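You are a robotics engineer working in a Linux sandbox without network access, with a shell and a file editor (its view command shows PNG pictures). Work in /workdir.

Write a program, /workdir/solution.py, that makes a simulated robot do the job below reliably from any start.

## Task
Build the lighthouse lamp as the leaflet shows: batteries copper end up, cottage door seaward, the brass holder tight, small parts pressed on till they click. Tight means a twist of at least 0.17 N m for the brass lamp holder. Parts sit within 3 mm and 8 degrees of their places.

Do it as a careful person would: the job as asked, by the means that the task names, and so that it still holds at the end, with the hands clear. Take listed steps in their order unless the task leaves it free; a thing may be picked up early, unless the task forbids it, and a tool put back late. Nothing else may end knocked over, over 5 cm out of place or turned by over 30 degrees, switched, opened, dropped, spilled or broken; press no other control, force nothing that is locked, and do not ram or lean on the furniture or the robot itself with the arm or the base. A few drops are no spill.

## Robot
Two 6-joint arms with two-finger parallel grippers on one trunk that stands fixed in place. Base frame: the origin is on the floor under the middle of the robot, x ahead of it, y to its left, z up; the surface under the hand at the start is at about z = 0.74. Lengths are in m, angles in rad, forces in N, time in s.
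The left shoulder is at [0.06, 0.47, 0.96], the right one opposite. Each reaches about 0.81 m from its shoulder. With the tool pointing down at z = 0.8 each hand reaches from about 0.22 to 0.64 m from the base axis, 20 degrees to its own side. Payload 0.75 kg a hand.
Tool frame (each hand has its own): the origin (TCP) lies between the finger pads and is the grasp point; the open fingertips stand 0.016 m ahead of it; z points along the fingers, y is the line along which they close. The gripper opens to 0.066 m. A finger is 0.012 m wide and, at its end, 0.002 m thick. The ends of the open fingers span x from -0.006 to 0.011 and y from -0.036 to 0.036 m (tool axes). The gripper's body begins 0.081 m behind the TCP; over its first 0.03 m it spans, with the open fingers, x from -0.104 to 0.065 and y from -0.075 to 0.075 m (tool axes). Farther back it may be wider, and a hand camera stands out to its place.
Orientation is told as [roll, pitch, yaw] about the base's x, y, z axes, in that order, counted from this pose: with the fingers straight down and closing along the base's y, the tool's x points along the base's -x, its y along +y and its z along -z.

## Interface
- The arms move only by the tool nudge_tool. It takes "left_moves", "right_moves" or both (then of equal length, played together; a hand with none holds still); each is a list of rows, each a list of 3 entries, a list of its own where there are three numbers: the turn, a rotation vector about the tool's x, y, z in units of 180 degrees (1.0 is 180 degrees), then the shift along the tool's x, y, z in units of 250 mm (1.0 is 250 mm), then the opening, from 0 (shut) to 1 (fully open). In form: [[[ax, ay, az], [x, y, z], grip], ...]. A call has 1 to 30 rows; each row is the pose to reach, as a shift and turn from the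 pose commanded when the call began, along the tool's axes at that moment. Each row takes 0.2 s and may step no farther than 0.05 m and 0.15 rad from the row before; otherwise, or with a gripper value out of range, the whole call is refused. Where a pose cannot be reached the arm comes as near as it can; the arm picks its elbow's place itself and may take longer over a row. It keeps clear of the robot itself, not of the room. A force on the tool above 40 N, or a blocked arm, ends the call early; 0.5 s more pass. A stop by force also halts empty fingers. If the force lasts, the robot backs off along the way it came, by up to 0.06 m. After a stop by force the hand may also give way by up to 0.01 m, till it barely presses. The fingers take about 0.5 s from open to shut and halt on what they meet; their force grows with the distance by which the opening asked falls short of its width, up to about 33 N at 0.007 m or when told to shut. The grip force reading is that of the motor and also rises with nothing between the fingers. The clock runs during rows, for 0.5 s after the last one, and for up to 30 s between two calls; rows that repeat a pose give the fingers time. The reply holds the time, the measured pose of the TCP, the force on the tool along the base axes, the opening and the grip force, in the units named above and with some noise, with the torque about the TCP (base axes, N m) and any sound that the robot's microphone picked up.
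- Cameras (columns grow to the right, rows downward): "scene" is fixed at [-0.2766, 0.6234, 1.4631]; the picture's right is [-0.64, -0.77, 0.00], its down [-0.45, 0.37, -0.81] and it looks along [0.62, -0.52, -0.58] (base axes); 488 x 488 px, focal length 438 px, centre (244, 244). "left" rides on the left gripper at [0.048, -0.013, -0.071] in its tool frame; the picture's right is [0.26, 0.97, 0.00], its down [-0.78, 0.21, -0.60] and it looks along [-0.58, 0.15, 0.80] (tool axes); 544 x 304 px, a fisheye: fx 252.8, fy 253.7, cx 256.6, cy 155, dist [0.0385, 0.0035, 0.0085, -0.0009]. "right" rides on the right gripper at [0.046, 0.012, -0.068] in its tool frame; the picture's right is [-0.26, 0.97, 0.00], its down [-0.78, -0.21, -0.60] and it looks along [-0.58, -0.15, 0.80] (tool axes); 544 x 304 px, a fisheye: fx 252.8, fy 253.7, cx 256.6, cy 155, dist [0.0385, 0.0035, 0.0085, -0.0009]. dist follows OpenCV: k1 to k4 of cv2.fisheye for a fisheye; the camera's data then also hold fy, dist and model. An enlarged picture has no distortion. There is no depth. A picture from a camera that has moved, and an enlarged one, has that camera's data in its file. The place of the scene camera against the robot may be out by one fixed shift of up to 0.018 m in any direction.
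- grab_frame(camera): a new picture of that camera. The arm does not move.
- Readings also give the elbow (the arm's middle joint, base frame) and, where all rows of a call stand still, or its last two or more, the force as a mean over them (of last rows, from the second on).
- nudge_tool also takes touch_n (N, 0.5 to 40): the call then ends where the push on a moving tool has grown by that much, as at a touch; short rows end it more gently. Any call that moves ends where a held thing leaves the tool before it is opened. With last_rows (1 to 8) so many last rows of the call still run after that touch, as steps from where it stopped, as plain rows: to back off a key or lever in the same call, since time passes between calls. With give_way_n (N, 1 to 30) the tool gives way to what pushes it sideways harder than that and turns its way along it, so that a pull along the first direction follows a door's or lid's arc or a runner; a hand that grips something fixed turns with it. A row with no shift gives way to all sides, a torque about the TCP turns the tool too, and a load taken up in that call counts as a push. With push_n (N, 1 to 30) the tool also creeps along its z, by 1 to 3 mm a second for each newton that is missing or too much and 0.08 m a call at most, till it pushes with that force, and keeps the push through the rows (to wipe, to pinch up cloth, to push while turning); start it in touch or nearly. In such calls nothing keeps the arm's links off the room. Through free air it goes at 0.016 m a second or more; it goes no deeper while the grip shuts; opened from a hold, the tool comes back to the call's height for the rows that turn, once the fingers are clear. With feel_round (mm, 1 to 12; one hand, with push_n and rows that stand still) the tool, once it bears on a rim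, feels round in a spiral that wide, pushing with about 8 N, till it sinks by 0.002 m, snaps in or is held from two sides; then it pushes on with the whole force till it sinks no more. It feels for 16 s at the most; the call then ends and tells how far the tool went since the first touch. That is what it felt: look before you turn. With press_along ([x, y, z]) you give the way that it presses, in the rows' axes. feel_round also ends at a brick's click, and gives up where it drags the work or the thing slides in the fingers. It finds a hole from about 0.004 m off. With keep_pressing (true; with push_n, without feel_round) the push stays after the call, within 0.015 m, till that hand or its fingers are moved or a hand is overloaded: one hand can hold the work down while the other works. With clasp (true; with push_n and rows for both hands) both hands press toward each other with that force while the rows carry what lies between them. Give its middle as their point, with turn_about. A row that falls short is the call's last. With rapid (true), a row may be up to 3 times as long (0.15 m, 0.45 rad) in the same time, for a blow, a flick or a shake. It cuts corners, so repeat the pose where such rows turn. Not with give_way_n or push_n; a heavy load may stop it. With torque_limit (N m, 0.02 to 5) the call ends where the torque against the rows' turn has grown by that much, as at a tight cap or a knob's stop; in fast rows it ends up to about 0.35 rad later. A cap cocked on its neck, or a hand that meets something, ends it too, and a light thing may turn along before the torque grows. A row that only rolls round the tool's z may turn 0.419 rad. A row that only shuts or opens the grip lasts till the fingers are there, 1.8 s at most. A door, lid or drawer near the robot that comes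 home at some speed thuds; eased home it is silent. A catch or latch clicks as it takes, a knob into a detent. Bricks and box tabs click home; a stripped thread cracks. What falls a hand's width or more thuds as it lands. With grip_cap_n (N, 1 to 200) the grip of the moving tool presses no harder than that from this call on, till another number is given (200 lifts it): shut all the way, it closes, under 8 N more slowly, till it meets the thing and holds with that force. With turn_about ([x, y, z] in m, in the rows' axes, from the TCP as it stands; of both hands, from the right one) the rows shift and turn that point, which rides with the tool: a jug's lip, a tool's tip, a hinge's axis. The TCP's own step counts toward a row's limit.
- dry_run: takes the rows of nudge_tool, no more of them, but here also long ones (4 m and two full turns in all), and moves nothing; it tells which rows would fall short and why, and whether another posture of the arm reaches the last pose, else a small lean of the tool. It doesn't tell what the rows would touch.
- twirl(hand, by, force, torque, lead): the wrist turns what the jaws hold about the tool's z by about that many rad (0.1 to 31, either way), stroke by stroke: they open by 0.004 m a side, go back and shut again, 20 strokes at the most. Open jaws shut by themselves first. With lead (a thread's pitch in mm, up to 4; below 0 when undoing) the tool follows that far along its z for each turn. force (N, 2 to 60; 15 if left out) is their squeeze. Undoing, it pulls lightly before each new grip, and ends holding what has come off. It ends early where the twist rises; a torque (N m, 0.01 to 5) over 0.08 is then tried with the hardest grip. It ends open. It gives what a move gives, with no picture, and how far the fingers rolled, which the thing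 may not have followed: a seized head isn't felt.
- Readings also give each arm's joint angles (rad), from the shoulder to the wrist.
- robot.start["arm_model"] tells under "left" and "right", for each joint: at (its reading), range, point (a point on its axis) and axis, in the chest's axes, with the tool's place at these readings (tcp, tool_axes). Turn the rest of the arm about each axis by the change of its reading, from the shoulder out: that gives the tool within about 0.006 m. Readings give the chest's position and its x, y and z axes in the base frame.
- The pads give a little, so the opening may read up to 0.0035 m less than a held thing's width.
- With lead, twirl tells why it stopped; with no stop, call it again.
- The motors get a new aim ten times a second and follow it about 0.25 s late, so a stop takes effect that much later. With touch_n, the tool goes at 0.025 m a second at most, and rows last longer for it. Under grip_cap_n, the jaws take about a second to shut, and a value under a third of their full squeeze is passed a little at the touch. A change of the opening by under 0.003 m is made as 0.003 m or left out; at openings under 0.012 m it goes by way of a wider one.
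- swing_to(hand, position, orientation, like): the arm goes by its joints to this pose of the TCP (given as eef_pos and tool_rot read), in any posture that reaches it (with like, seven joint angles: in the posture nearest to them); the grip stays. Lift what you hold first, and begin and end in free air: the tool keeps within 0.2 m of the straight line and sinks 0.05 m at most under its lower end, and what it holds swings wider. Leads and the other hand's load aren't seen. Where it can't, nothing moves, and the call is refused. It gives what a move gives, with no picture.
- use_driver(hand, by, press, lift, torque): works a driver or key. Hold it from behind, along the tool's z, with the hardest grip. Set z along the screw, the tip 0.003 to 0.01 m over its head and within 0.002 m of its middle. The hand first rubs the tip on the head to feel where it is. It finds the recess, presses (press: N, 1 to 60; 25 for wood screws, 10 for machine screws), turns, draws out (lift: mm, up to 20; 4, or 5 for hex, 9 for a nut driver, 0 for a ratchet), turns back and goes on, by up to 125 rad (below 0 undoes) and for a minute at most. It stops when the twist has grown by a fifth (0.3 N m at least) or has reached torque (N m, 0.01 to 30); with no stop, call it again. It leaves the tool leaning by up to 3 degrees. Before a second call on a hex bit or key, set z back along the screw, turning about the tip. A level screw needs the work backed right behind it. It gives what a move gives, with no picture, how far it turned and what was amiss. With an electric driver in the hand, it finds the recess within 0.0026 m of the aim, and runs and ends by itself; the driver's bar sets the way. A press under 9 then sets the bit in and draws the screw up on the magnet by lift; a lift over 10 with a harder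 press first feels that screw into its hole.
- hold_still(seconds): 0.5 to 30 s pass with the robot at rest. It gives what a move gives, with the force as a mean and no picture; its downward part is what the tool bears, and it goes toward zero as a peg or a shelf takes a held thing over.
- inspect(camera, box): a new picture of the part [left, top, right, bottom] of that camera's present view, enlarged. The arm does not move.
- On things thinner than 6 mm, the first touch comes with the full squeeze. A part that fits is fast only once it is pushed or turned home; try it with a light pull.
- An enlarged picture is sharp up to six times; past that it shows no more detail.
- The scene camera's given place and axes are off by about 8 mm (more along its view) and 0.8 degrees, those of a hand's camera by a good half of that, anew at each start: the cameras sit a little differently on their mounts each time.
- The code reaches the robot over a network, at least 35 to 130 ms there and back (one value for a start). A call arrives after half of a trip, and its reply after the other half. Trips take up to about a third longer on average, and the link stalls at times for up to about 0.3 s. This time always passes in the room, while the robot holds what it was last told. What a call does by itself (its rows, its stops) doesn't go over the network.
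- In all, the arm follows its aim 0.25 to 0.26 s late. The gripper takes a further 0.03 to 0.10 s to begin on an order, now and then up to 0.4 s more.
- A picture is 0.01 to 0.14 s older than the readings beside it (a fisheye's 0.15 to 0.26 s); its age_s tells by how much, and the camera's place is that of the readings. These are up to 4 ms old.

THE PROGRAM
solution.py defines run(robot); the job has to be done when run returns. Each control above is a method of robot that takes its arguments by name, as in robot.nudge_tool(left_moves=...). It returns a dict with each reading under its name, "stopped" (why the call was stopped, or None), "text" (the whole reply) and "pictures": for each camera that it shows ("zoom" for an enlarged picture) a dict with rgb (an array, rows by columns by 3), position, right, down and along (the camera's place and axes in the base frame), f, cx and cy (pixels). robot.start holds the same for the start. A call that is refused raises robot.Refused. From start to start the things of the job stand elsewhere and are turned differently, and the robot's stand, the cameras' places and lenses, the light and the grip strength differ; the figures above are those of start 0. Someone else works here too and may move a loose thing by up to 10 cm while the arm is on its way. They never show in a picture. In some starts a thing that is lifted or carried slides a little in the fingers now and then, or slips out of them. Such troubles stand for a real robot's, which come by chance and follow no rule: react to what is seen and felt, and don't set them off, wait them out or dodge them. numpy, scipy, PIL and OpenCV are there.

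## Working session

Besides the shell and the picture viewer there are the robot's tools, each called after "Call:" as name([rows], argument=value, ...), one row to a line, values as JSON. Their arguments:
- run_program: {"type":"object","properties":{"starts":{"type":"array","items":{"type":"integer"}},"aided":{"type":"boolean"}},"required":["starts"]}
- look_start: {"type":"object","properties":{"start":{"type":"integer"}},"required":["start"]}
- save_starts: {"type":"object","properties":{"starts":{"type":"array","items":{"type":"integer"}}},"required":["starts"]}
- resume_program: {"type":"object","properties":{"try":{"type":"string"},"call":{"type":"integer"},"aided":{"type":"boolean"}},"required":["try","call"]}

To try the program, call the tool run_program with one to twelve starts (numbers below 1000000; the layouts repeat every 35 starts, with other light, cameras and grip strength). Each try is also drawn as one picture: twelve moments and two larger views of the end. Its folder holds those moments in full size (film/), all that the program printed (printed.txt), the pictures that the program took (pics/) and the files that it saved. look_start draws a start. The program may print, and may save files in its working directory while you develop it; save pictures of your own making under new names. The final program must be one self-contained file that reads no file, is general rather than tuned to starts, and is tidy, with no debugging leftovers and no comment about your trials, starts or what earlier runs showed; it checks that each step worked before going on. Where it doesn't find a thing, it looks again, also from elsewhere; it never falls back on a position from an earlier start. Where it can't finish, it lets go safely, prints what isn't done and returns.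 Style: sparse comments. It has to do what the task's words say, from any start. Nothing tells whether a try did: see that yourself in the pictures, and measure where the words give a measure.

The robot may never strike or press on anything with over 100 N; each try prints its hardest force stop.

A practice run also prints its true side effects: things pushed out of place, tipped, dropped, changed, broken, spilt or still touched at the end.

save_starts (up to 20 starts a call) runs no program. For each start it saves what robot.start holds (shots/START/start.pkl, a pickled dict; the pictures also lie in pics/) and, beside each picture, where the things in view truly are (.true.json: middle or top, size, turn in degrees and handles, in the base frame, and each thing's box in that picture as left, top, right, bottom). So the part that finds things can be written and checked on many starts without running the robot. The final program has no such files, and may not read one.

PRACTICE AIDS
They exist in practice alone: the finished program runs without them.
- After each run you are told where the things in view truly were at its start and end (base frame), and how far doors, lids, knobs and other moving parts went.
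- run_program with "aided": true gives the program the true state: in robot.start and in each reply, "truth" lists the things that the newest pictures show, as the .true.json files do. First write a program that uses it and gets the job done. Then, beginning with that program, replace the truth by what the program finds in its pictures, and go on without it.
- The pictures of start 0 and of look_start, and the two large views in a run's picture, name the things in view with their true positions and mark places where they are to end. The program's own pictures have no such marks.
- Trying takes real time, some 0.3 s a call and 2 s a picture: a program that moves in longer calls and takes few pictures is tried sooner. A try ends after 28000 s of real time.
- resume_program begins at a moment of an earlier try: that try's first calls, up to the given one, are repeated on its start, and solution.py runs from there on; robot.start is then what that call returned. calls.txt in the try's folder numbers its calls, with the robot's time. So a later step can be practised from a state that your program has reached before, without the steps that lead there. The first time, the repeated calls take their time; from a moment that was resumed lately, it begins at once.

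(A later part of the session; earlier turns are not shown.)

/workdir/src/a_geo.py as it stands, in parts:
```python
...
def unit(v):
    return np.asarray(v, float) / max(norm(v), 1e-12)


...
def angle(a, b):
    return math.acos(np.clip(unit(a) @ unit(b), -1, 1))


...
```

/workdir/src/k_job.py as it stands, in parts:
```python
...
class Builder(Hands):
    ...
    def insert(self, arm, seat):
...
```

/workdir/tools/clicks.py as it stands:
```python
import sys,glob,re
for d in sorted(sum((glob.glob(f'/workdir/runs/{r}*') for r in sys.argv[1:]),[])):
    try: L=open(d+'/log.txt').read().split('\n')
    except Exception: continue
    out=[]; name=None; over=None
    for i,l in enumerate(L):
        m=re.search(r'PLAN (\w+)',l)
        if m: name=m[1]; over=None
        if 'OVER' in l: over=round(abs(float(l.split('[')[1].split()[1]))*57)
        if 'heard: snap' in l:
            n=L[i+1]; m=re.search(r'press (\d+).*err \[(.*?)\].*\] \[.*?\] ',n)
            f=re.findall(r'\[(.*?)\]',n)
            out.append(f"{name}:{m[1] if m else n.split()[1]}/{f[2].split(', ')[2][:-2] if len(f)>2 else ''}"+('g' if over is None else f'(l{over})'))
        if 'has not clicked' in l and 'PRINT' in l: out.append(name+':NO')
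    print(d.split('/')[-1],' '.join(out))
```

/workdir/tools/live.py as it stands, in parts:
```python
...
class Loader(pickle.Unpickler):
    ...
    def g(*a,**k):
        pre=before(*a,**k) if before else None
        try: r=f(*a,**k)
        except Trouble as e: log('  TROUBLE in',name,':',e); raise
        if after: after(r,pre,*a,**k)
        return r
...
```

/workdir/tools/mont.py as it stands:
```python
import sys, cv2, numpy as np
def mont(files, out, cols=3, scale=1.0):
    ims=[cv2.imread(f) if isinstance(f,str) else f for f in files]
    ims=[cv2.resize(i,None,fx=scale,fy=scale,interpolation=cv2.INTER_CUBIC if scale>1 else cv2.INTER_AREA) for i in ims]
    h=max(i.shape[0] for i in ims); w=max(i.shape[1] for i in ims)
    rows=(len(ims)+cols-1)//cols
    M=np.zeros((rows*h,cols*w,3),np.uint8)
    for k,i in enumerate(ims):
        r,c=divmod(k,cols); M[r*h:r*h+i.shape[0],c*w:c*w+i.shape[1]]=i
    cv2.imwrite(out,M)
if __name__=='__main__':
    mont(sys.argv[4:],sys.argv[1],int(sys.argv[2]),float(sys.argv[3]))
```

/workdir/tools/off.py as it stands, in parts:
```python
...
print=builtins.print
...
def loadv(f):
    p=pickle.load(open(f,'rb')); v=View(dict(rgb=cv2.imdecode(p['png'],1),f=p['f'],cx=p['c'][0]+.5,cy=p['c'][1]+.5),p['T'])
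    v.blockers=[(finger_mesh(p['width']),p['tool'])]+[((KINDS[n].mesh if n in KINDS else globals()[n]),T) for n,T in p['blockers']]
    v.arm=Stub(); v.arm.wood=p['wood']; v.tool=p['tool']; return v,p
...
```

View /workdir/v/g.png

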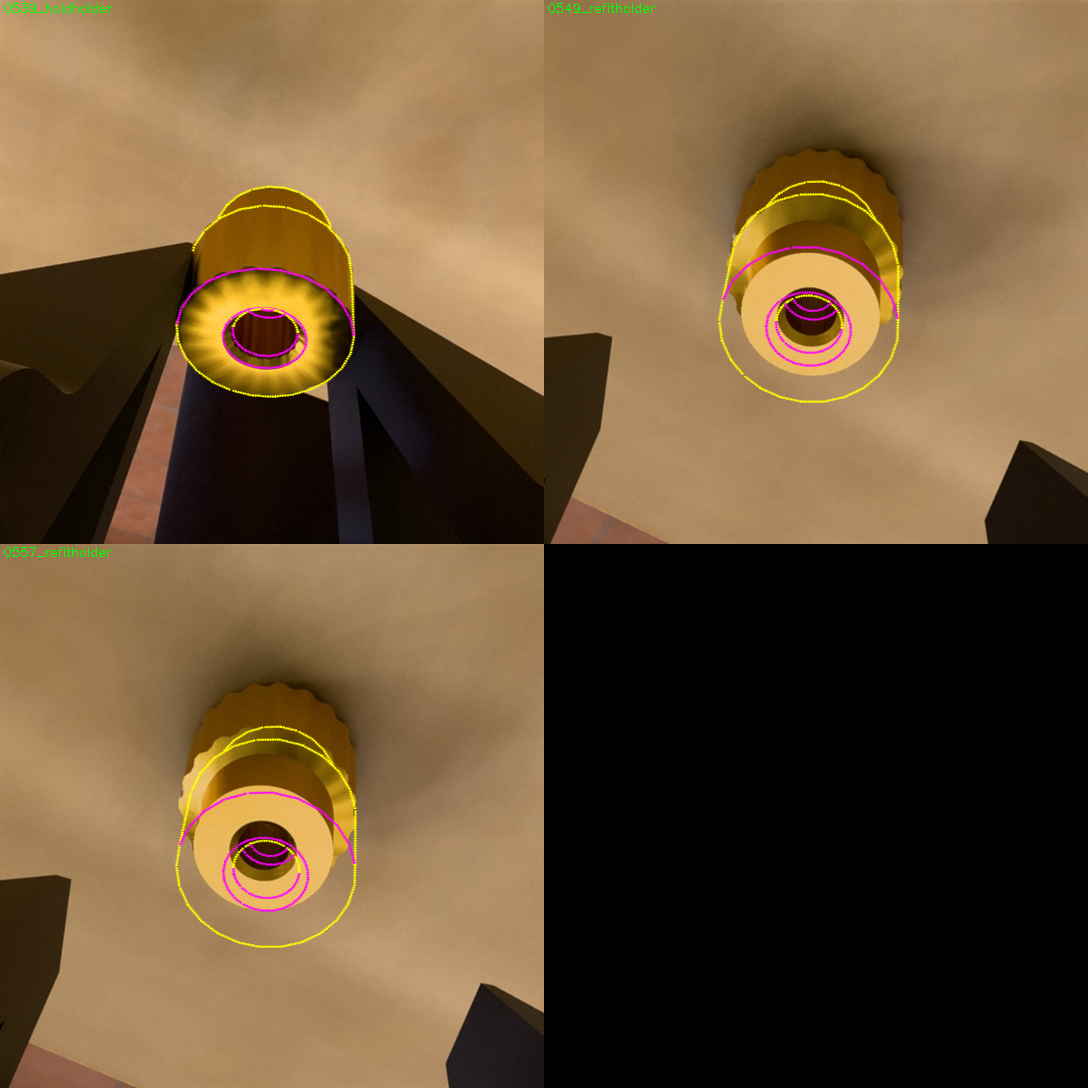

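```bash
cd /workdir && for s in 19 20 21 22 24; do echo "== $s"; grep -n -B7 -A4 "in close_in : the buoy has moved\|in advance : the buoy has moved" runs/042_start$s/log.txt | grep -v "line z\|base 0\|SEATED\|PRINT" | cut -c1-150 | head -8; done; echo; grep -B12 -A8 "heard: pop" runs/042_start18/log.txt | cut -c1-150; echo; grep -B8 -A12 "in advance : the roof cannot" runs/042_start25/log.txt | cut -c1-150
```

```text
== 19
60-170     press 1 z 59.9 err [-0.0, -0.2, 0.1] [0.0, 0.1, -0.1] [2.0, 2.0, 2.0] w 12.7
61-171   hold 0.81 272 w 12.7 [-0.1, 0.0, -0.1] [0.1, -1.0, 0.2] at [5.1, -0.5, 4.7] lean 15
62-171   HOME True -0.4 []
64-175 CHECKPOINT 3 battery t 336.9
65-175 PLAN buoy [213.0, 93.0, 750.0] 90 left lean 23 halt ([356.0, 529.0], 90) 3.7s
66-178   refit buoy 0.88 [-1.0, -1.3, 3.5] [3.7, -19.5, -2.5]
67:178   TROUBLE in advance : the buoy has moved
71-182 PLAN buoy [213.0, 92.0, 748.0] 110 left lean 25 halt ([427.0, 346.0], 110) 2.9s
== 20
61-172     press 1 z 61.3 err [-0.4, -0.3, 0.1] [-0.1, 0.0, 0.1] [-1.0, -1.0, 2.0] w 12.5
62-173   hold 0.82 258 w 12.5 [-0.2, -0.1, -0.1] [0.4, -0.5, -0.5] at [3.7, -0.4, 5.4] lean 15
63-173   HOME True 0.2 []
65-177 CHECKPOINT 3 battery t 327.4
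66-177 PLAN buoy [356.0, -177.0, 750.0] 90 right lean -7 halt ([306.0, -87.0], 90) 4.0s
67-179   refit buoy 0.98 [-0.9, 1.2, 3.7] [14.3, -13.9, 6.6]
68:179   TROUBLE in advance : the buoy has moved
72-183 PLAN buoy [357.0, -176.0, 748.0] 110 right lean -10 halt ([307.0, -84.0], 110) 2.5s
== 21
== 22
== 24
62-174     press 1 z 61.9 err [-0.0, 0.1, -0.3] [-0.1, -0.2, 0.3] [2.0, 2.0, -0.0] w 12.6
63-175   hold 0.87 289 w 12.6 [-0.1, -0.0, -0.0] [0.5, -1.6, -0.7] at [3.3, -0.6, 5.9] lean 15
64-175   HOME True -0.1 []
66-179 CHECKPOINT 3 battery t 332.1
67-179 PLAN buoy [489.0, 151.0, 750.0] 90 left lean 52 halt None 0.1s
68-182   refit buoy 0.65 [-2.6, 2.6, 2.3] [-17.4, 4.0, -10.8]
69:182   TROUBLE in advance : the buoy has moved
73-186 PLAN buoy [489.0, 152.0, 748.0] 108 left lean -33 halt ([388.0, 525.0], 26) 3.8s

357     line z 139.7 err [-0.0, -2.2, 2.7] [-0.4, 0.1, -0.2] [2.0, -5.0, -2.0]
358   hold 0.96 240 w 14.1 [0.0, -0.0, -0.0] [0.1, 0.0, 0.1] at [1.1, -0.3, 14.0] lean 67
358   base 0.88 8 [1.0, 0.4, 0.7] [-0.1, -0.0, 0.0]
359     line z 130.7 err [-0.4, -0.3, 2.2] [-0.3, -0.0, -0.2] [-0.0, -0.0, 1.0]
360     sink z 123.7 err [1.0, 1.3, -0.0] [0.1, -0.1, 0.3] [-2.0, 3.0, 3.0]
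360   ENTER 0 True [1.0, 1.3, 3.6] [0.1, -0.1, 0.3] [-2.0, 3.0, 3.0]
361     press 4 z 123.7 err [0.9, 1.0, -0.3] [-0.2, 0.1, 0.4] [-1.0, 3.0, 7.0] w 14.1
362     press 8 z 123.4 err [0.9, 0.9, -0.2] [-0.1, -0.0, 0.4] [0.0, -1.0, 12.0] w 14.1
363     press 12 z 123.2 err [1.4, 0.8, -0.8] [-0.4, 0.2, 0.3] [0.0, 1.0, 14.0] w 14.1
364     press 16 z 122.4 err [0.3, 1.2, -3.4] [-0.4, 0.8, 0.4] [1.0, -2.0, 17.0] w 14.1
365    REPLY nudge_tool None heard: snap
365     press 20 z 118.9 err [0.3, 1.2, -0.4] [-0.6, 0.8, 0.6] [2.0, -2.0, 21.0] w 14.1
366    REPLY nudge_tool None heard: pop
366     press 1 z 118.5 err [0.1, -0.3, 1.2] [0.0, -0.1, 0.1] [-1.0, 3.0, 4.0] w 14.1
367   hold 0.88 131 w 14.1 [-0.6, -0.9, -5.5] [-0.7, -1.9, 0.2] at [0.4, -1.3, 8.5] lean 66
367   HOME True 0.7 ['snap', 'pop']
370   SEATED chimney 0.93 [-4.5, 2.4, 0.8] [0.2, -0.8, -0.0] ['snap', 'pop']
370   OVER right [ 0.   -0.17 -0.98]
374   SEATED chimney 0.95 [1.3, 0.9, 2.1] [0.2, 0.0, -0.0] ['snap', 'pop']
381     press 8 0.0 z 139.2 err [-0.7, -1.4, -0.8] [-0.2, -0.0, -0.1] [3.0, 2.0, 14.0] w 0.0
382     press 14 1.4 z 138.4 err [-0.8, -1.9, -0.7] [-0.3, 0.1, -0.1] [-2.0, -1.0, 18.0] w 0.0

305   hold 0.97 707 w 49.1 [-0.0, -0.0, -0.0] [-0.1, -0.2, 0.0] at [4.3, 0.3, 7.0] lean 23
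305   HOME True 0.3 []
308   SEATED cottage 0.97 [-1.4, -1.2, 0.3] [0.3, -0.0, -0.1] []
309 CHECKPOINT 6 cottage t 595.3
309 PLAN roof [281.0, -150.0, 759.0] 0 left lean 23 halt None 0.0s
313   refit roof 0.93 [-2.3, 0.6, 1.1] [-0.1, 0.3, -0.2]
319     line z 45.3 err [-1.0, 0.3, -0.8] [0.2, -0.1, -0.2] [0.0, -1.0, -3.0]
320   hold 0.96 766 w 55.0 [-1.4, -0.3, -0.4] [0.0, -0.2, -0.3] at [1.8, -0.3, 5.3] lean 22
320   TROUBLE in advance : the roof cannot be set down as it is held
320 PRINT Setback: the roof cannot be set down as it is held.
321     line z 68.5 err [-0.8, -0.1, 0.6] [-0.2, 0.0, -0.2] [1.0, -3.0, -3.0]
321   UNLOAD roof w 55.0
323     line z 27.8 err [-2.2, -0.2, -0.9] [-0.1, 0.2, -0.0] [0.0, 0.0, 1.0]
324     line z 21.8 err [-0.5, -0.3, -0.2] [0.0, -0.0, 0.1] [-2.0, 0.0, 1.0]
329   base 0.9 594 [-0.4, 0.8, 0.2] [-0.0, -0.0, -0.3]
331   SEATED cottage 0.93 [-1.7, 0.0, 1.3] [-0.2, -0.0, 0.0] []
331 PLAN roof [346.0, 432.0, 759.0] 0 left lean 15 halt None 0.1s
333   refit roof 0.94 [0.6, 0.1, -2.1] [0.1, 0.2, 1.1]
338     line z 45.3 err [-0.9, 0.7, -0.3] [0.3, 0.2, 0.3] [-0.0, -0.0, -3.0]
339   hold 0.95 778 w 55.0 [-1.9, -0.3, 0.1] [-0.2, -0.2, 0.1] at [3.2, -0.3, 9.8] lean 15
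341   hold 0.95 785 w 55.0 [0.0, 0.0, 0.0] [-0.0, 0.0, -0.0] at [3.3, -0.3, 9.8] lean 14
```

```bash
cd /workdir && python3 tools/clicks.py 042 | cut -c1-220; for s in 18 19 20 21 22 23 24 25; do grep TWIST runs/042_start$s/log.txt | tail -2 | cut -c1-140; done; cat tools/hooks.py | cut -c1-260; cat tools/live.py | cut -c1-220
```

```text
042_start18 buoy:4/4g boat:8/7g chimney:20/21g chimney:19/22(l10) bulb:16/17g finial:16/19g
042_start19 buoy:4/3g boat:8/9g chimney:12/15g bulb:24/23g finial:8/11g
042_start20 buoy:4/5g boat:4/4g chimney:16/19g bulb:16/17g finial:16/19g
042_start21 buoy:8/7g boat:sink/-0g chimney:4/5g bulb:16/16g finial:16/18g
042_start22 buoy:8/8g boat:sink/3g chimney:16/18g bulb:16/19g finial:12/18g
042_start23 buoy:sink/2g boat:4/4g chimney:8/10g bulb:12/14g finial:20/24g
042_start24 buoy:4/5g boat:4/4g chimney:12/14g bulb:16/19g finial:8/12g
042_start25 buoy:sink/5g boat:4/10g chimney:8/11g bulb:16/19g finial:12/16g
042_start26 buoy:sink/0g boat:sink/5g chimney:19/20(l24)
718   TWIST [0.05 2.27] w 22.9 25.9 []
727   TWIST [0.28 0.48] w 22.2 25.7 []
693   TWIST [0.16 3.14] w 22.9 33.1 []
703   TWIST [0.29 0.48] w 22.0 32.9 []
680   TWIST [0.03 2.62] w 22.1 32.7 []
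695   TWIST [0.33 2.58] w 22.2 32.9 []
650   TWIST [0.04 3.14] w 22.2 22.9 []
667   TWIST [0.26 3.09] w 22.2 23.5 []
690   TWIST [0.07 3.14] w 22.1 32.6 []
707   TWIST [0.27 3.09] w 22.1 32.9 []
694   TWIST [0.06 2.27] w 22.1 22.6 []
704   TWIST [0.28 0.66] w 22.1 22.8 []
658   TWIST [0.21 3.14] w 22.3 23.9 []
664   TWIST [0.28 0.3 ] w 23.0 24.0 []
681   TWIST [0.07 3.14] w 22.1 33.5 []
700   TWIST [0.28 3.14] w 22.1 32.7 []
def _dev(A,B,R=np.eye(3)):
    g=gap(A,B); return f"{mm(R.T@g[:3])} {np.degrees(R.T@g[3:]).round(1).tolist()}"
def _lean(T): return round(math.degrees(math.atan2(-T[2,0],-T[2,2])))
_plan=plan
def plan(arms,heights,thing,*a,**k):
    t=time.time(); r=_plan(arms,heights,thing,*a,**k)
    log('PLAN',thing.kind.name,mm(thing.middle,0),round(math.degrees(thing.tilt)),*(('NONE',) if r is None else (r[0].hand,'lean',_lean(r[1]),'halt',None if r[2] is None else (mm(r[2].T[:2,3],0),round(math.degrees(angle(r[2].T[:3,2],UP)))))),f'{time.time()-t:.
_rough=rough_grip
def rough_grip(arms,heights,thing):
    t=time.time(); r=_rough(arms,heights,thing)
    log('HAUL',thing.kind.name,mm(thing.middle,0),round(math.degrees(thing.tilt)),r and (r[0].hand,'lean',_lean(r[1]),'closing',(r[1][:3,1]@thing.T[:3,:3]).round(2),'at',mm(apply(inv(thing.T)@r[1],[.004,0,.0161]),0),r[2]),f'{time.time()-t:.1f}s'); return r
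Arm.force=property(lambda s:np.array(s.reply.get(s.hand + "_mean force", s.reply[s.hand + "_force"])))
watch(Hands,'unload',before=lambda s,a:log('  UNLOAD',a.held.kind.name,'w',mm(a.width)))
def _refit(r,pre,s,v,th): log('  refit',th.kind.name,round(th.quality,2),_dev(r,pre))
watch(Hands,'confirm',_refit,lambda s,v,th:(keep(v,'refit '+th.kind.name,[(th.mesh,th.T)]),th.T)[1])
import collections
FITS=collections.deque(maxlen=14)
watch(Fit,'__init__',lambda r,pre,f,*a,**k:FITS.append(f))
def _hold(v,pre,s,a):
    f=next((f for f in FITS if f.T is a.held.T),FITS[-1]); log('  hold',round(f.score,2),f.count,'w',mm(a.width),_dev(a.hold@pose(a.held.kind.grip),pre@pose(a.held.kind.grip)),'at',mm(apply(a.hold,a.held.kind.grip)),'lean',_lean(v.tool)); keep(v,'hold '+a.held
watch(Hands,'check_hold',_hold,lambda s,a:a.hold)
def _line(r,pre,a,T,*x,**k):
    if a.held: log('    line z',mm(T[2,3]-TABLE),'err',_dev(a.tool@a.hold,T@a.hold),a.force.round().tolist())
watch(Arm,'line',_line)
watch(Arm,'press',lambda r,pre,a,T,f,*x,**k:log('    press',f,*mm(x),'z',mm(T[2,3]-TABLE),'err',_dev(a.tool,T),a.force.round().tolist(),'w',mm(a.width)))
_locate=Builder.locate
def _loc(s,v,seat):
    th=s.built[seat]; goal=s.goal(seat)
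    try: _locate(s,v,seat)
    finally:
        f=FITS[-1]; log('  SEATED',seat.kind.name,round(f.score,2),_dev(f.T,alike(th.kind,goal,f.T)),s.sounds); keep(v,'seated '+th.kind.name,[(th.mesh,f.T)],base=s.base)
Builder.locate=_loc
def _track(r,pre,s,v,*a): log('  base',round(r.score,2),r.count,_dev(r.T,pre)); a[0]>.002 and keep(v,'site',[(BASE,s.base)]+[(t.mesh,t.T) for t in s.built.values()],base=s.base)
watch(Builder,'track_base',_track,lambda s,*a:s.base)
watch(Builder,'enter',lambda r,pre,s,a,seat,tool,k:log('  ENTER',k,r,_dev(a.tool@a.hold,tool@a.hold),a.force.round().tolist()))
watch(Builder,'push_home',lambda r,pre,s,a,seat,tool:log('  HOME',r,mm(a.held.T[2,3]-s.goal(seat)[2,3]),a.sounds))
watch(Arm,'sink',lambda r,pre,a,T,rad:log('    sink z',mm(T[2,3]-TABLE),'err',_dev(a.tool@a.hold,T@a.hold),a.force.round().tolist()))
watch(Hands,'seek',lambda r,pre,s,k:pre and log('  SOUGHT',[(t.kind.name,mm(t.middle,0),round(math.degrees(t.tilt)),round(t.quality,2)) for t in s.loose if t.kind in pre],'missing',[k.name for k in s.missing()]),lambda s,k:s.missing())
def print(*a,file=None,_p=print):
    if file: return _p(*a,file=file)
    log('PRINT',*a)
def _stock(s,views):
    for k,v in enumerate(views): keep(v,f'survey{k:02d}',base=s.base)
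watch(Room,'take_stock',before=_stock)
watch(Builder,'stance_over',lambda r,pre,s,th,*a:log('  OVER',r[0].hand,r[1][2,:3].round(2)))

watch(Builder,'twist',lambda r,pre,s,a,*x:log('  TWIST',np.round(r,2),'w',mm(a.width),a.reply[a.hand+'_finger_force'],a.sounds))
watch(Builder,'stroke_on',lambda r,pre,s,th:log('  STROKE',r[0].hand,_lean(r[1]),round(math.degrees(r[2]))))

def _surveyed(r,pre,job):
    log('base',mm(job.base[:2,3]),yaw_of(job.base),[mm(a.offsets) for a in job.arms])
    log('FOUND',len(job.loose),' '.join(f"{th.kind.name}:{th.quality:.2f}" for th in job.loose),[(MESHES[id(m)],mm(T[:2,3],0),round(yaw_of(T),2)) for m,T in job.fixed])
    cv2.imwrite('map.png',np.dstack([np.clip((job.heights().map-TABLE)*3000,0,255)]*2+[job.bare*90]).astype(np.uint8).transpose(1,0,2)[::-1,::-1])
    checkpoint(job)
watch(Room,'survey',_surveyed)
watch(Builder,'advance',lambda r,pre,job:checkpoint(job,SEATS[job.done-1].kind.name))
"""sources as one namespace + logging, for experiments"""
import glob, pickle, sys, time, os, types, functools
for _f in sorted(glob.glob('/workdir/src/*.py')): exec(compile(open(_f).read(),_f,'exec'))
np.set_printoptions(suppress=True,precision=4,linewidth=200)
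class Rec:
    """passes calls on and counts them"""
    def __init__(s,robot): s.r=robot; s.start=robot.start; s.Refused=robot.Refused; s.n=0; s.last=robot.start
    def __getattr__(s,n):
        if n.startswith('__'): raise AttributeError(n)
        def f(**k):
            s.n+=1; r=getattr(s.r,n)(**k)
            if 'time' in r:
                s.last=r
                extra=[l for l in r['text'].split('\n') if not l.startswith(('time','left_','right_','chest','left joints','right joints')) and 'joints allow' not in l and not l.startswith('stops so far')]
                extra=[l for l in extra if 'stops so far' not in l]
                if extra or r['stopped']: log('   REPLY',n,r['stopped'],' | '.join(extra)[:400])
            return r
        return f
REC=[None]; LOG=[None]
def log(*a):
    if LOG[0] is None: LOG[0]=open('log.txt','w',buffering=1)
    print(REC[0].n if REC[0] else 0,*a,file=LOG[0])
def pack(v,**k):
    return dict(png=cv2.imencode('.png',v.rgb)[1],f=v.f,c=v.c,hand=v.arm.hand,width=v.width,read=v.read,T=v.T,**k)
def mm(v,n=1): return np.round(np.asarray(v)*1e3,n).tolist()
MESHES={id(k.mesh):k.name for k in KINDS.values()}; MESHES[id(BASE)]='BASE'; MESHES[id(LEAFLET)]='LEAFLET'
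class Saver(pickle.Pickler):
    def persistent_id(s,o):
        if isinstance(o,Rec): return ('robot',)
        if isinstance(o,Kind): return ('kind',o.name)
        if isinstance(o,Seat): return ('seat',SEATS.index(o))
        if isinstance(o,Mesh) and id(o) in MESHES: return ('mesh',MESHES[id(o)])
        if isinstance(o,(Heights,View)): return ('none',)
class Loader(pickle.Unpickler):
    def find_class(s,m,n): return globals()[n] if m=='live' else super().find_class(m,n)
    def load(s):
        job,n=super().load(); job.__dict__.setdefault('refuted',[]); job.__dict__.setdefault('done',len(job.built))
        for t in [*job.loose,*job.built.values()]:
            for k,v in dict(hauls=0,eye=None,lay=t.T,fast=False).items(): t.__dict__.setdefault(k,v)
        return job,n
    def persistent_load(s,p):
        return {'robot':lambda:REC[0],'kind':lambda:KINDS[p[1]],'seat':lambda:SEATS[p[1]],'none':lambda:None,'mesh':lambda:KINDS[p[1]].mesh if p[1] in KINDS else globals()[p[1]]}[p[0]]()
def checkpoint(job,label=''):
    r=job.arms[0].call('hold_still',seconds=.5); os.makedirs('ck',exist_ok=True); c,job.cached=job.cached,None
    with open(f"ck/{r['time']:.1f}_{r['left_eef_pos'][0]:.3f}_{r['right_eef_pos'][0]:.3f}.pkl",'wb') as f: Saver(f).dump((job,REC[0].n))
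    job.cached=c; log('CHECKPOINT',len(job.built),label,'t',r['time'])
def restore(start):
    fs=glob.glob('/workdir/runs/*/ck/*.pkl')
    def d(f):
        t,a,b=map(float,os.path.basename(f)[:-4].split('_')); return (round(abs(t-start['time'])/2+abs(a-start['left_eef_pos'][0])*300+abs(b-start['right_eef_pos'][0])*300,1),-os.path.getmtime(f))
    f=min(fs,key=d); job,n=Loader(open(f,'rb')).load(); REC[0].n=n; job.__dict__.setdefault('lost',None); job.__dict__.setdefault('sweeps',0); job.sounds=job.arms[1].sounds=job.arms[0].sounds; log('RESTORED',f,d(f)[0]); 
def keep(view,tag,things=(),**k):
    os.makedirs('views',exist_ok=True)
    pickle.dump(pack(view,tag=tag,tool=view.tool,things=[(MESHES[id(m)],T) for m,T in things],blockers=[(MESHES[id(m)],T) for m,T in view.blockers if id(m) in MESHES],wood=view.arm.wood,**k),open(f"views/{REC[0].n:04d}_{
def watch(cls,name,after=None,before=None):
    f=getattr(cls,name)
    @functools.wraps(f)
    def g(*a,**k):
        pre=before(*a,**k) if before else None
        try: r=f(*a,**k)
        except Trouble as e: log('  TROUBLE in',name,':',e); raise
        if after: after(r,pre,*a,**k)
        return r
    setattr(cls,name,g)
if os.path.exists('/workdir/tools/hooks.py'): exec(compile(open('/workdir/tools/hooks.py').read(),'hooks.py','exec'))
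```

```bash
cd /workdir && cat > exp/rests.py <<'E'
import sys; sys.path.insert(0,'/workdir/tools')
from dev import *
from scipy.spatial import ConvexHull
for k in KINDS.values():
    m=k.mesh; a,b,c=(m.V[m.F[:,i]] for i in range(3)); vol=np.sum(a*np.cross(b,c),1)/6; com=(vol@(a+b+c)/4)/vol.sum()
    h=ConvexHull(m.V); out={}
    eq=np.unique(h.equations.round(3),axis=0)
    for e in eq:
        n=unit(e[:3]); d=(m.V@n).max(); P=m.V[m.V@n>d-1e-4]; foot=com+n*(d-com@n)
        B=np.linalg.svd(n[None])[2][1:]
        try: hh=ConvexHull((P-foot)@B.T)
        except Exception: continue
        marg=-hh.equations[:,2].max()
        if marg>0:
            key=(round(math.degrees(angle(-n,UP))),round(math.degrees(math.atan2(abs(n[1]),abs(n[0])))) if k.turns else 0)
            out[key]=(round(marg*1e3,1),round((d-com@n)*1e3,1))
    print(k.name,'com',(com*1e3).round(1),sorted(out.items()))
E
python3 exp/rests.py; cat tools/dev.py | cut -c1-200; cat tools/off.py | cut -c1-240
```

```text
battery com [ 0.   0.  24.3] [((0, 0), (np.float64(6.9), np.float64(24.3))), ((90, 0), (np.float64(0.9), np.float64(6.9))), ((180, 0), (np.float64(2.4), np.float64(25.7)))]
buoy com [-0.   0.  10.9] [((0, 0), (np.float64(9.9), np.float64(10.9))), ((90, 0), (np.float64(0.1), np.float64(9.9))), ((110, 0), (np.float64(1.2), np.float64(9.4))), ((180, 0), (np.float64(3.0), np.float64(19.1)))]
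boat com [ 0.  -0.   8.9] [((0, 0), (np.float64(8.9), np.float64(8.9))), ((81, 82), (np.float64(1.4), np.float64(10.3))), ((117, 82), (np.float64(0.3), np.float64(12.5))), ((125, 90), (np.float64(1.6), np.float64(12.4))), ((180, 0), (np.float64(6.8), np.float64(11.9)))]
cottage com [ 0.   0.  29.3] [((0, 0), (np.float64(25.0), np.float64(29.3))), ((90, 0), (np.float64(25.0), np.float64(39.0))), ((90, 90), (np.float64(29.3), np.float64(25.0))), ((180, 0), (np.float64(25.0), np.float64(29.3)))]
roof com [ 0.  0. 14.] [((0, 0), (np.float64(20.0), np.float64(14.0))), ((90, 0), (np.float64(6.7), np.float64(43.0))), ((90, 90), (np.float64(1.3), np.float64(27.9))), ((139, 90), (np.float64(10.2), np.float64(19.2))), ((169, 0), (np.float64(1.7), np.float64(23.1))), ((169, 15), (np.float64(0.6), np.float64(23.1))), ((180, 0), (np.float64(2.8), np.float64(23.0)))]
chimney com [-0.   0.  10.5] [((0, 0), (np.float64(7.4), np.float64(10.5))), ((90, 0), (np.float64(1.0), np.float64(7.4))), ((180, 0), (np.float64(6.4), np.float64(9.5)))]
ring 59 com [-0.  -0.  14.8] [((0, 0), (np.float64(28.9), np.float64(14.8))), ((95, 0), (np.float64(2.7), np.float64(27.4))), ((180, 0), (np.float64(20.4), np.float64(13.2)))]
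ring 55 com [-0.   0.  14.6] [((0, 0), (np.float64(26.9), np.float64(14.6))), ((95, 0), (np.float64(2.5), np.float64(25.4))), ((180, 0), (np.float64(18.4), np.float64(13.4)))]
ring 51 com [ 0.  -0.  14.4] [((0, 0), (np.float64(24.9), np.float64(14.4))), ((95, 0), (np.float64(2.3), np.float64(23.5))), ((180, 0), (np.float64(16.4), np.float64(13.6)))]
ring 47 com [ 0.   0.  14.1] [((0, 0), (np.float64(22.9), np.float64(14.1))), ((95, 0), (np.float64(2.1), np.float64(21.5))), ((180, 0), (np.float64(14.4), np.float64(13.9)))]
ring 43 com [ 0.  -0.  13.7] [((0, 0), (np.float64(20.9), np.float64(13.7))), ((95, 0), (np.float64(1.9), np.float64(19.6))), ((137, 0), (np.float64(0.6), np.float64(19.0))), ((180, 0), (np.float64(12.4), np.float64(14.3)))]
gallery com [ 0.  -0.   8.4] [((0, 0), (np.float64(21.1), np.float64(8.4))), ((90, 0), (np.float64(1.4), np.float64(27.9))), ((180, 0), (np.float64(27.9), np.float64(10.6)))]
holder com [-0.   0.  12.2] [((0, 0), (np.float64(8.9), np.float64(12.2))), ((73, 0), (np.float64(0.4), np.float64(12.1))), ((90, 0), (np.float64(1.5), np.float64(11.7))), ((180, 0), (np.float64(11.7), np.float64(9.8)))]
bulb com [ 0.   0.  16.5] [((0, 0), (np.float64(3.0), np.float64(16.5))), ((90, 0), (np.float64(1.0), np.float64(7.9))), ((156, 0), (np.float64(0.0), np.float64(13.1))), ((180, 0), (np.float64(2.3), np.float64(13.3)))]
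glass com [-0. -0. 27.] [((0, 0), (np.float64(20.9), np.float64(27.0))), ((90, 0), (np.float64(2.7), np.float64(20.9))), ((180, 0), (np.float64(20.9), np.float64(27.0)))]
dome com [ 0.  0. 14.] [((0, 0), (np.float64(15.4), np.float64(14.0))), ((90, 0), (np.float64(2.0), np.float64(25.0))), ((139, 0), (np.float64(1.1), np.float64(19.5))), ((180, 0), (np.float64(2.1), np.float64(24.0)))]
finial com [ 0.  -0.   8.6] [((0, 0), (np.float64(6.9), np.float64(8.6))), ((90, 0), (np.float64(0.9), np.float64(6.9))), ((109, 0), (np.float64(0.2), np.float64(7.3))), ((180, 0), (np.float64(0.9), np.float64(11.9)))]
rack com [-0.2  0.   7.3] [((0, 0), (np.float64(24.5), np.float64(7.3))), ((90, 0), (np.float64(7.2), np.float64(89.2))), ((90, 90), (np.float64(7.2), np.float64(24.5))), ((180, 0), (np.float64(7.5), np.float64(7.3))), ((180, 76), (np.float64(1.8), np.float64(7.4))), ((180, 90), (np.float64(7.5), np.float64(7.3)))]
"""loads the sources as one namespace, plus drawing helpers"""
import glob, pickle, sys
for _f in sorted(glob.glob('/workdir/src/*.py')): exec(compile(open(_f).read(),_f,'exec'))
from mont import mont
np.set_printoptions(suppress=True,precision=4,linewidth=160)
def draw(view,things,scale=2,col=(0,255,255),crop=None):
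    im=cv2.resize(view.rgb[...,::-1],None,fx=scale,fy=scale,interpolation=cv2.INTER_CUBIC)
    U=[]
    for mesh,T in things:
        P,_,w=view.outline(mesh,T,1500); u=(view.pixel(apply(T,P))+.5)*scale-.5; U.append(u)
        for a,k in zip(u,w): cv2.circle(im,tuple(int(v*16) for v in a),10,col if k==1 else (255,0,255),-1,cv2.LINE_AA,4)
    if crop is not None:
        U=np.vstack(U); a=np.maximum(U.min(0)-crop,0).astype(int); b=(U.max(0)+crop).astype(int); im=im[a[1]:b[1],a[0]:b[0]]
    return im
def load(run):
    d=glob.glob(f'/workdir/runs/{run:03d}_*')[0]
    L=pickle.load(open(d+'/log.pkl','rb')); out=[]; last=None
    for name,k,r,cmd in L:
        if 'time' in r: last=r
        if name=='inspect': out.append((k['camera'],r['pictures']['zoom'],last,cmd,r.get('truth')))
    return out
def rect(view,T,x0,x1,y0,y1,z,res=0.0003):
    xs=np.arange(x1,x0,-res); ys=np.arange(y1,y0,-res)
    P=np.stack(np.broadcast_arrays(xs[:,None],ys[None,:],z),-1); u=view.pixel(apply(T,P)).astype(np.float32)
    return cv2.remap(view.rgb,u[...,0],u[...,1],cv2.INTER_CUBIC)
def shape_fit(build,p,free,views,Ts,spread=(.03,)*3+(.1,)*3,reaches=(6,4,3,3),T0=None,verbose=True,groups=None,psig=5.0):
    """joint fit of shape parameters (mm) and one pose for each view (or group); build(p) gives a mesh that is not done()"""
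    from scipy.spatial import cKDTree
    p=dict(p); Ts=list(Ts); T0=list(Ts) if T0 is None else T0; p0=dict(p)
    raw=lambda m: np.vstack([m.V,m.lines[:,0],m.lines[:,1]])
    groups=list(range(len(views))) if groups is None else groups
    for reach in reaches:
        m=build(p); V=raw(m); dV=np.stack([(raw(build({**p,k:p[k]+.01}))-V)/.01 for k in free],-1); tree=cKDTree(V); m.done(getattr(m,'crease',0.6))
        data=[]
        for v,T in zip(views,Ts):
            A,B,wt=m.edges(apply(inv(T),v.T[:3,3]))
            L=np.minimum(np.linalg.norm(v.pixel(apply(T,A))-v.pixel(apply(T,B)),axis=1),1500); ends=np.cumsum(L)
            at=np.arange(1,ends[-1],2.5); k=np.searchsorted(ends,at); fr=((ends[k]-at)/L[k])[:,None]
            P=B[k]+(A[k]-B[k])*fr; keep=np.flatnonzero(v.inside(v.pixel(apply(T,P))))
            keep=keep[~v.hidden(apply(T,P[keep]),[(m,T)]+v.blockers)]; k,fr,P=k[keep],fr[keep],P[keep]
            if len(P)<8: data.append(None); continue
            dP=dV[tree.query(B[k])[1]]*(1-fr[...,None])+dV[tree.query(A[k])[1]]*fr[...,None]
            W=apply(T,P); u=v.pixel(W); t=v.pixel(apply(T,P+(B-A)[k]*1e-3))-u; n=t[:,::-1]*(1,-1)/np.linalg.norm(t,axis=1)[:,None]
            off,hei=v.find_edges(u,n,reach); c=apply(inv(v.T),W)
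            g=(np.c_[n,-np.sum(n*c[:,:2],axis=1)/c[:,2]]*(v.f/c[:,2:]))@v.T[:3,:3].T
            data.append((np.c_[g,np.cross(W-T[:3,3],g)],np.einsum('ni,nik->nk',g@T[:3,:3],dP),off,np.clip(hei/.04-.4,0,1)*np.sqrt(hei/np.maximum(hei.max(1),1e-6)[:,None]),wt[k]))
        G=sorted(set(groups)); nf=len(free); x=np.zeros(nf+6*len(G)); Pr=np.diag(1/np.square(spread))
        for sig in np.maximum(reach*np.array([.6,.45,.33,.25,.2,.2]),.7):
            H=np.zeros((len(x),len(x))); b=np.zeros(len(x)); H[:nf,:nf]+=np.eye(nf)/psig**2; b[:nf]-=np.array([p[k]-p0[k] for k in free])/psig**2; rs=[]
            for gi,gname in enumerate(G):
                i=groups.index(gname); s=slice(nf+6*gi,nf+6*gi+6); H[s,s]+=Pr; b[s]-=Pr@gap(Ts[i],T0[i])
            for d,gname in zip(data,groups):
                if d is None: continue
                gi=G.index(gname); idx=np.r_[np.arange(nf),nf+6*gi+np.arange(6)]; J=np.c_[d[1],d[0]]
                like=d[3]*np.exp(-.5*((d[2]-(J@x[idx])[:,None])/sig)**2); tot=like.sum(1); aim=(like*d[2]).sum(1)/np.maximum(tot,1e-9)
                w=d[4]*tot/(tot+.15)/sig**2; H[np.ix_(idx,idx)]+=(J.T*w)@J; b[idx]+=(J.T*w)@aim; rs.append(np.sqrt(w@(aim-J@x[idx])**2/max(w.sum(),1e-9)))
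            x=np.linalg.solve(H,b)
        for k,dx in zip(free,x): p[k]+=dx
        Ts=[moved(T,x[nf+6*G.index(g):][:6]) for T,g in zip(Ts,groups)]
    if verbose:
        sd=np.sqrt(np.diag(np.linalg.inv(H)))
        print('rms',round(np.mean(rs),3),' '.join(f'{k}={p[k]:.2f}'+(f'(±{s:.1f})' if s>.15 else '') for k,s in zip(free,sd)))
    return p,Ts
def tool_of(r,h):
    import xlib
    return pose(r[h+'_eef_pos'],xlib.rpy2R(r[h+'_tool_rot']))
def line_fit(lines,x0,sd,views,reaches=(25,12,6,4,3)):
    """lines(x) -> for each view (camera pose, points, directions); fits x to the edges"""
    x=np.array(x0,float); sd=np.array(sd,float)
    def px(x):
        out=[]
        for v,(T,P,Dr) in zip(views,lines(x)):
            v.T=T; u=v.pixel(P); out.append((u,v.pixel(P+Dr*1e-4)-u))
        return out
    for reach in reaches:
        U=px(x); N=[t[:,::-1]*(1,-1)/np.linalg.norm(t,axis=1)[:,None] for u,t in U]
        J=np.stack([np.concatenate([np.sum((a[0]-b[0])*n,1) for a,b,n in zip(px(x+np.eye(len(x))[k]*sd[k]*1e-3),U,N)])/1e-3 for k in range(len(x))],1)
        E=[v.find_edges(u,n,reach) for v,(u,t),n in zip(views,U,N)]
        off=np.vstack([e[0] for e in E]); hei=np.vstack([e[1]*v.inside(u)[:,None] for e,v,(u,t) in zip(E,views,U)])
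        tr=np.clip(hei/.1-.4,0,1)*(hei/np.maximum(hei.max(1),1e-6)[:,None]); s=np.zeros(len(x))
        for sig in np.maximum(reach*np.array([.6,.45,.33,.25,.2,.2]),.7):
            like=tr*np.exp(-.5*((off-(J@s)[:,None])/sig)**2); tot=like.sum(1); aim=(like*off).sum(1)/np.maximum(tot,1e-9); w=tot/(tot+.15)/sig**2
            H=(J.T*w)@J+np.eye(len(x)); s=np.linalg.solve(H,(J.T*w)@aim-(x-x0)/sd)
        x=x+s*sd
    px(x); print('rms',np.sqrt(w@(aim-J@s)**2/w.sum()).round(2),'in',(tot>.3).mean().round(2))
    return x,np.sqrt(np.diag(np.linalg.inv(H)))*sd
class Dummy:
    def __init__(s,start): s.start=start
def load_survey(d):
    S=pickle.load(open(d+'/survey.pkl','rb')); n=int(d.split('start')[-1].split('_')[0])
    st=dict(S['start']); st['pictures']=pickle.load(open(f'/workdir/shots/{n%35}/start.pkl','rb'))['pictures']
    arms={h:Arm(Dummy(st),h,[]) for h in ('left','right')}
    for h,a in arms.items(): a.told_mount=a.mount=S['mount'][h]
    return arms,[unpack(p,arms) for p in S['views']],st
def unpack(p,arms):
    v=View(dict(rgb=cv2.imdecode(p['png'],1),f=p['f'],cx=p['c'][0]+.5,cy=p['c'][1]+.5),p['T'])
    v.arm,v.width,v.read,v.tag=arms[p['hand']],p['width'],p['read'],p.get('tag')
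    return v.arm.aim(v)
import sys; sys.path.insert(0,'/workdir/tools')
from live import *
import live, builtins
print=builtins.print
REC[0]=Rec.__new__(Rec); REC[0].n=0; LOG[0]=open('/dev/null','w')
def ckpt(run,k=-1):
    fs=sorted(glob.glob(f'/workdir/runs/{run}*/ck/*.pkl'),key=lambda f:float(os.path.basename(f).split('_')[0]))
    return Loader(open(fs[k],'rb')).load()[0]
def why(job,th,H=None,most=8):
    kind=th.kind; holds=holds_of(kind); H=H or job.heights(th); rows=[]
    for k,arm in enumerate(job.arms):
        tools=(spins_of(kind,th.T)@inv(holds)[:,None]).reshape(-1,4,4); tools=tools[tools[:,2,2]<-0.2]
        q=arm.inverse(np.stack([tools,tools@BACK_OFF,shifted(tools,UP*0.025)])); room=arm.room(q).min(0); ok=room>-0.1
        if not ok.any(): continue
        tools,q,room=tools[ok],q[:,ok],room[ok]
        f=H.round_hand(arm,q[0],finger_points(gape(kind))); b=H.round_arm(arm,q[:2]).min(0)
        bad=np.maximum(.02-room,0)*.1+np.maximum(.001-f,0)+np.maximum(.004-b,0)
        rows+=[(bad[i],arm.hand,live._lean(tools[i]),round(math.degrees(math.atan2(tools[i][1,2],tools[i][0,2]))),round(float(room[i]),2),round(float(f[i])*1e3,1),round(float(b[i])*1e3,1),q[:,i].round(2).tolist()) for i in range(len(tools))
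    for r in sorted(rows)[:most]: print('    ',r[1:])
def topview(job,name,th=None):
    im=np.dstack([np.clip((job.heights().map-TABLE)*3000,0,255)]*2+[job.bare*90]).astype(np.uint8)
    for t in job.loose: cv2.circle(im,tuple(int(v) for v in cell(t.middle)),3,(0,0,255) if t is th else (0,200,0),-1)
    return np.ascontiguousarray(im.transpose(1,0,2)[::-1,::-1][50:420,80:820])
class Stub: pass
def loadv(f):
    p=pickle.load(open(f,'rb')); v=View(dict(rgb=cv2.imdecode(p['png'],1),f=p['f'],cx=p['c'][0]+.5,cy=p['c'][1]+.5),p['T'])
    v.blockers=[(finger_mesh(p['width']),p['tool'])]+[((KINDS[n].mesh if n in KINDS else globals()[n]),T) for n,T in p['blockers']]
    v.arm=Stub(); v.arm.wood=p['wood']; v.tool=p['tool']; return v,p
def confirm_off(v,kind,T):
    h=Hands.__new__(Hands); th=Thing(kind,T); h.loose=[th]; h.refuted=[]; Hands.confirm.__wrapped__(h,v,th); return th
```

```bash
cd /workdir && grep -l "left the tool" runs/0[34]*/log.txt; for f in $(grep -l "left the tool" runs/0[34]*/log.txt); do echo == $f; grep -B4 -A8 "left the tool" $f | grep -v "PRINT\|base 0\|SEATED" | cut -c1-170; done; grep -c "" runs/042_start26/calls.txt; sed -n 536,542p runs/042_start26/calls.txt | cut -c1-200
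```

```text
runs/038_start4/log.txt
runs/040_start1/log.txt
runs/040_start8/log.txt
runs/041_start15/log.txt
runs/042_start26/log.txt
== runs/038_start4/log.txt
832     press 18 z 260.3 err [-0.2, 1.7, -0.8] [0.3, 0.2, -0.1] [-0.0, 0.0, 18.0] w 7.7
833    REPLY nudge_tool None heard: snap
833     press 22 z 259.5 err [0.2, 0.7, -0.9] [0.3, -0.1, -0.2] [-0.0, -0.0, 21.0] w 8.3
834     press 1 z 258.7 err [0.3, -0.0, 0.4] [0.0, 0.0, 0.0] [2.0, -2.0, 7.0] w 8.0
835    REPLY nudge_tool stopped in row 3 (left hand): the held thing left the tool; the commanded pose is now the measured one stopped in row 3 (left hand): the held thin
835   TROUBLE in line : the left arm was held up
835   TROUBLE in fill : the left arm was held up
837 CHECKPOINT 19 finial t 1532.3
838 END [] 2159 s real 136 s cpu 385 MB
== runs/040_start1/log.txt
423 PLAN ring 59 [586.0, 255.0, 755.0] 0 left lean 45 halt None 0.2s
425   refit ring 59 True 0.93 [1.0, 1.0, -0.6] [-0.4, 0.0, 0.0]
429     line z 46.7 err [-0.6, 0.2, -0.8] [-0.1, -0.2, 0.2] [4.0, -0.0, -3.0]
430   hold 0.9 518 w 56.0 [-0.4, -1.2, -0.7] [0.3, -0.0, 0.1] at [4.5, -1.2, 8.4] lean 46
431    REPLY nudge_tool stopped in row 6 (left hand): the held thing left the tool; the commanded pose is now the measured one heard: thud | stopped in row 6 (left hand):
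431   TROUBLE in fill : the left arm was held up
436   SOUGHT [('ring 59', [561.0, 235.0, 755.0], 0, np.float64(0.85))] missing []
436 PLAN ring 59 [561.0, 235.0, 755.0] 0 left lean 38 halt None 0.1s
438   refit ring 59 True 0.87 [0.3, 0.2, -0.6] [-0.1, -0.1, 0.0]
442     line z 60.4 err [0.5, 0.0, -0.9] [0.1, 0.1, 0.3] [7.0, -2.0, -3.0]
443   hold 0.95 555 w 55.7 [0.7, -1.3, -0.2] [-0.1, 0.2, -0.1] at [4.7, -1.3, 11.4] lean 38
== runs/040_start8/log.txt
411 PLAN ring 51 [335.0, 476.0, 754.0] 0 left lean 23 halt None 0.3s
413   refit ring 51 True 0.85 [0.8, 0.3, 0.5] [-0.2, -0.2, 0.0]
417     line z 50.8 err [0.3, -0.2, 0.2] [0.2, -0.0, -0.1] [2.0, 1.0, -3.0]
418   hold 0.95 590 w 46.4 [-1.5, 1.1, 0.6] [0.1, 0.0, -0.2] at [2.0, 1.1, 13.5] lean 22
419    REPLY nudge_tool stopped in row 4 (left hand): the held thing left the tool; the commanded pose is now the measured one stopped in row 4 (left hand): the held thin
419   TROUBLE in fill : the left arm was held up
424   SOUGHT [('ring 51', [377.0, 464.0, 755.0], 0, np.float64(0.81))] missing []
424 PLAN ring 51 [377.0, 464.0, 755.0] 0 left lean 30 halt None 0.3s
426   refit ring 51 True 0.86 [1.0, 0.3, -0.3] [-0.3, -0.3, 0.0]
430     line z 50.5 err [-0.6, -1.2, 0.9] [-0.4, -0.0, -0.1] [3.0, 1.0, -3.0]
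431   hold 0.96 573 w 46.4 [-1.7, 0.8, 0.9] [0.1, -0.0, -0.3] at [2.6, 0.8, 13.0] lean 31
== runs/041_start15/log.txt
802     press 19 1.9 z 263.8 err [-0.0, 0.7, -3.0] [0.3, 0.4, 0.3] [0.0, -1.0, 20.0] w 7.8
803    REPLY nudge_tool None heard: snap
803     press 24 2.4 z 260.8 err [0.7, 0.1, -1.4] [0.1, 0.2, -0.1] [2.0, -2.0, 24.0] w 8.5
804     press 1 z 259.4 err [0.1, -0.5, 1.6] [-0.3, 0.0, 0.1] [-0.0, 0.0, 5.0] w 6.8
805    REPLY nudge_tool stopped in row 3 (left hand): the held thing left the tool; the commanded pose is now the measured one stopped in row 3 (left hand): the held thin
805   TROUBLE in line : the left arm was held up
805   TROUBLE in advance : the left arm was held up
809 CHECKPOINT 19 finial t 1451.8
810 END [] 2466 s real 164 s cpu 386 MB
== runs/042_start26/log.txt
532 PLAN holder [313.0, 149.0, 751.0] 0 left lean 15 halt None 0.4s
534   refit holder 0.82 [0.2, -0.7, -0.7] [-0.3, 0.3, -0.0]
538     line z 49.5 err [-1.0, 1.3, -1.4] [0.2, 0.3, 0.1] [-0.0, 0.0, -3.0]
539   hold 0.89 479 w 22.2 [1.4, -0.5, -0.1] [0.1, 0.2, -0.1] at [5.8, -0.5, 9.4] lean 15
540    REPLY nudge_tool stopped in row 6 (left hand): the held thing left the tool; the commanded pose is now the measured one stopped in row 6 (left hand): the held thin
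540   TROUBLE in advance : the left arm was held up
547   SOUGHT [('holder', [331.0, 196.0, 751.0], 1, np.float64(0.63))] missing []
547 PLAN holder [331.0, 196.0, 751.0] 1 left lean 14 halt None 0.4s
549   TROUBLE in confirm : the holder is not where it was
549   TROUBLE in advance : the holder is not where it was
630
536 1008.7 s nudge_tool
537 1009.9 s nudge_tool
538 1011.8 s nudge_tool
539 1011.9 s inspect
540 1014.9 s nudge_tool
541 1015.8 s swing_to
542 1019.7 s nudge_tool
```

```bash
cd /workdir && python3 - <<'E'
import sys; sys.path.insert(0,'/workdir/tools')
from off import *
from mont import mont
ims=[]
for f in sorted(glob.glob('runs/04[12]*/views/*refitcottage*'))[:36:2]:
    v,p=loadv(f); im=v.rgb[...,::-1]; k=250/max(im.shape); ims.append(cv2.resize(im,None,fx=k,fy=k,interpolation=cv2.INTER_AREA))
mont(ims,'v/g.png',6)
E
```

```text
(no output)
```

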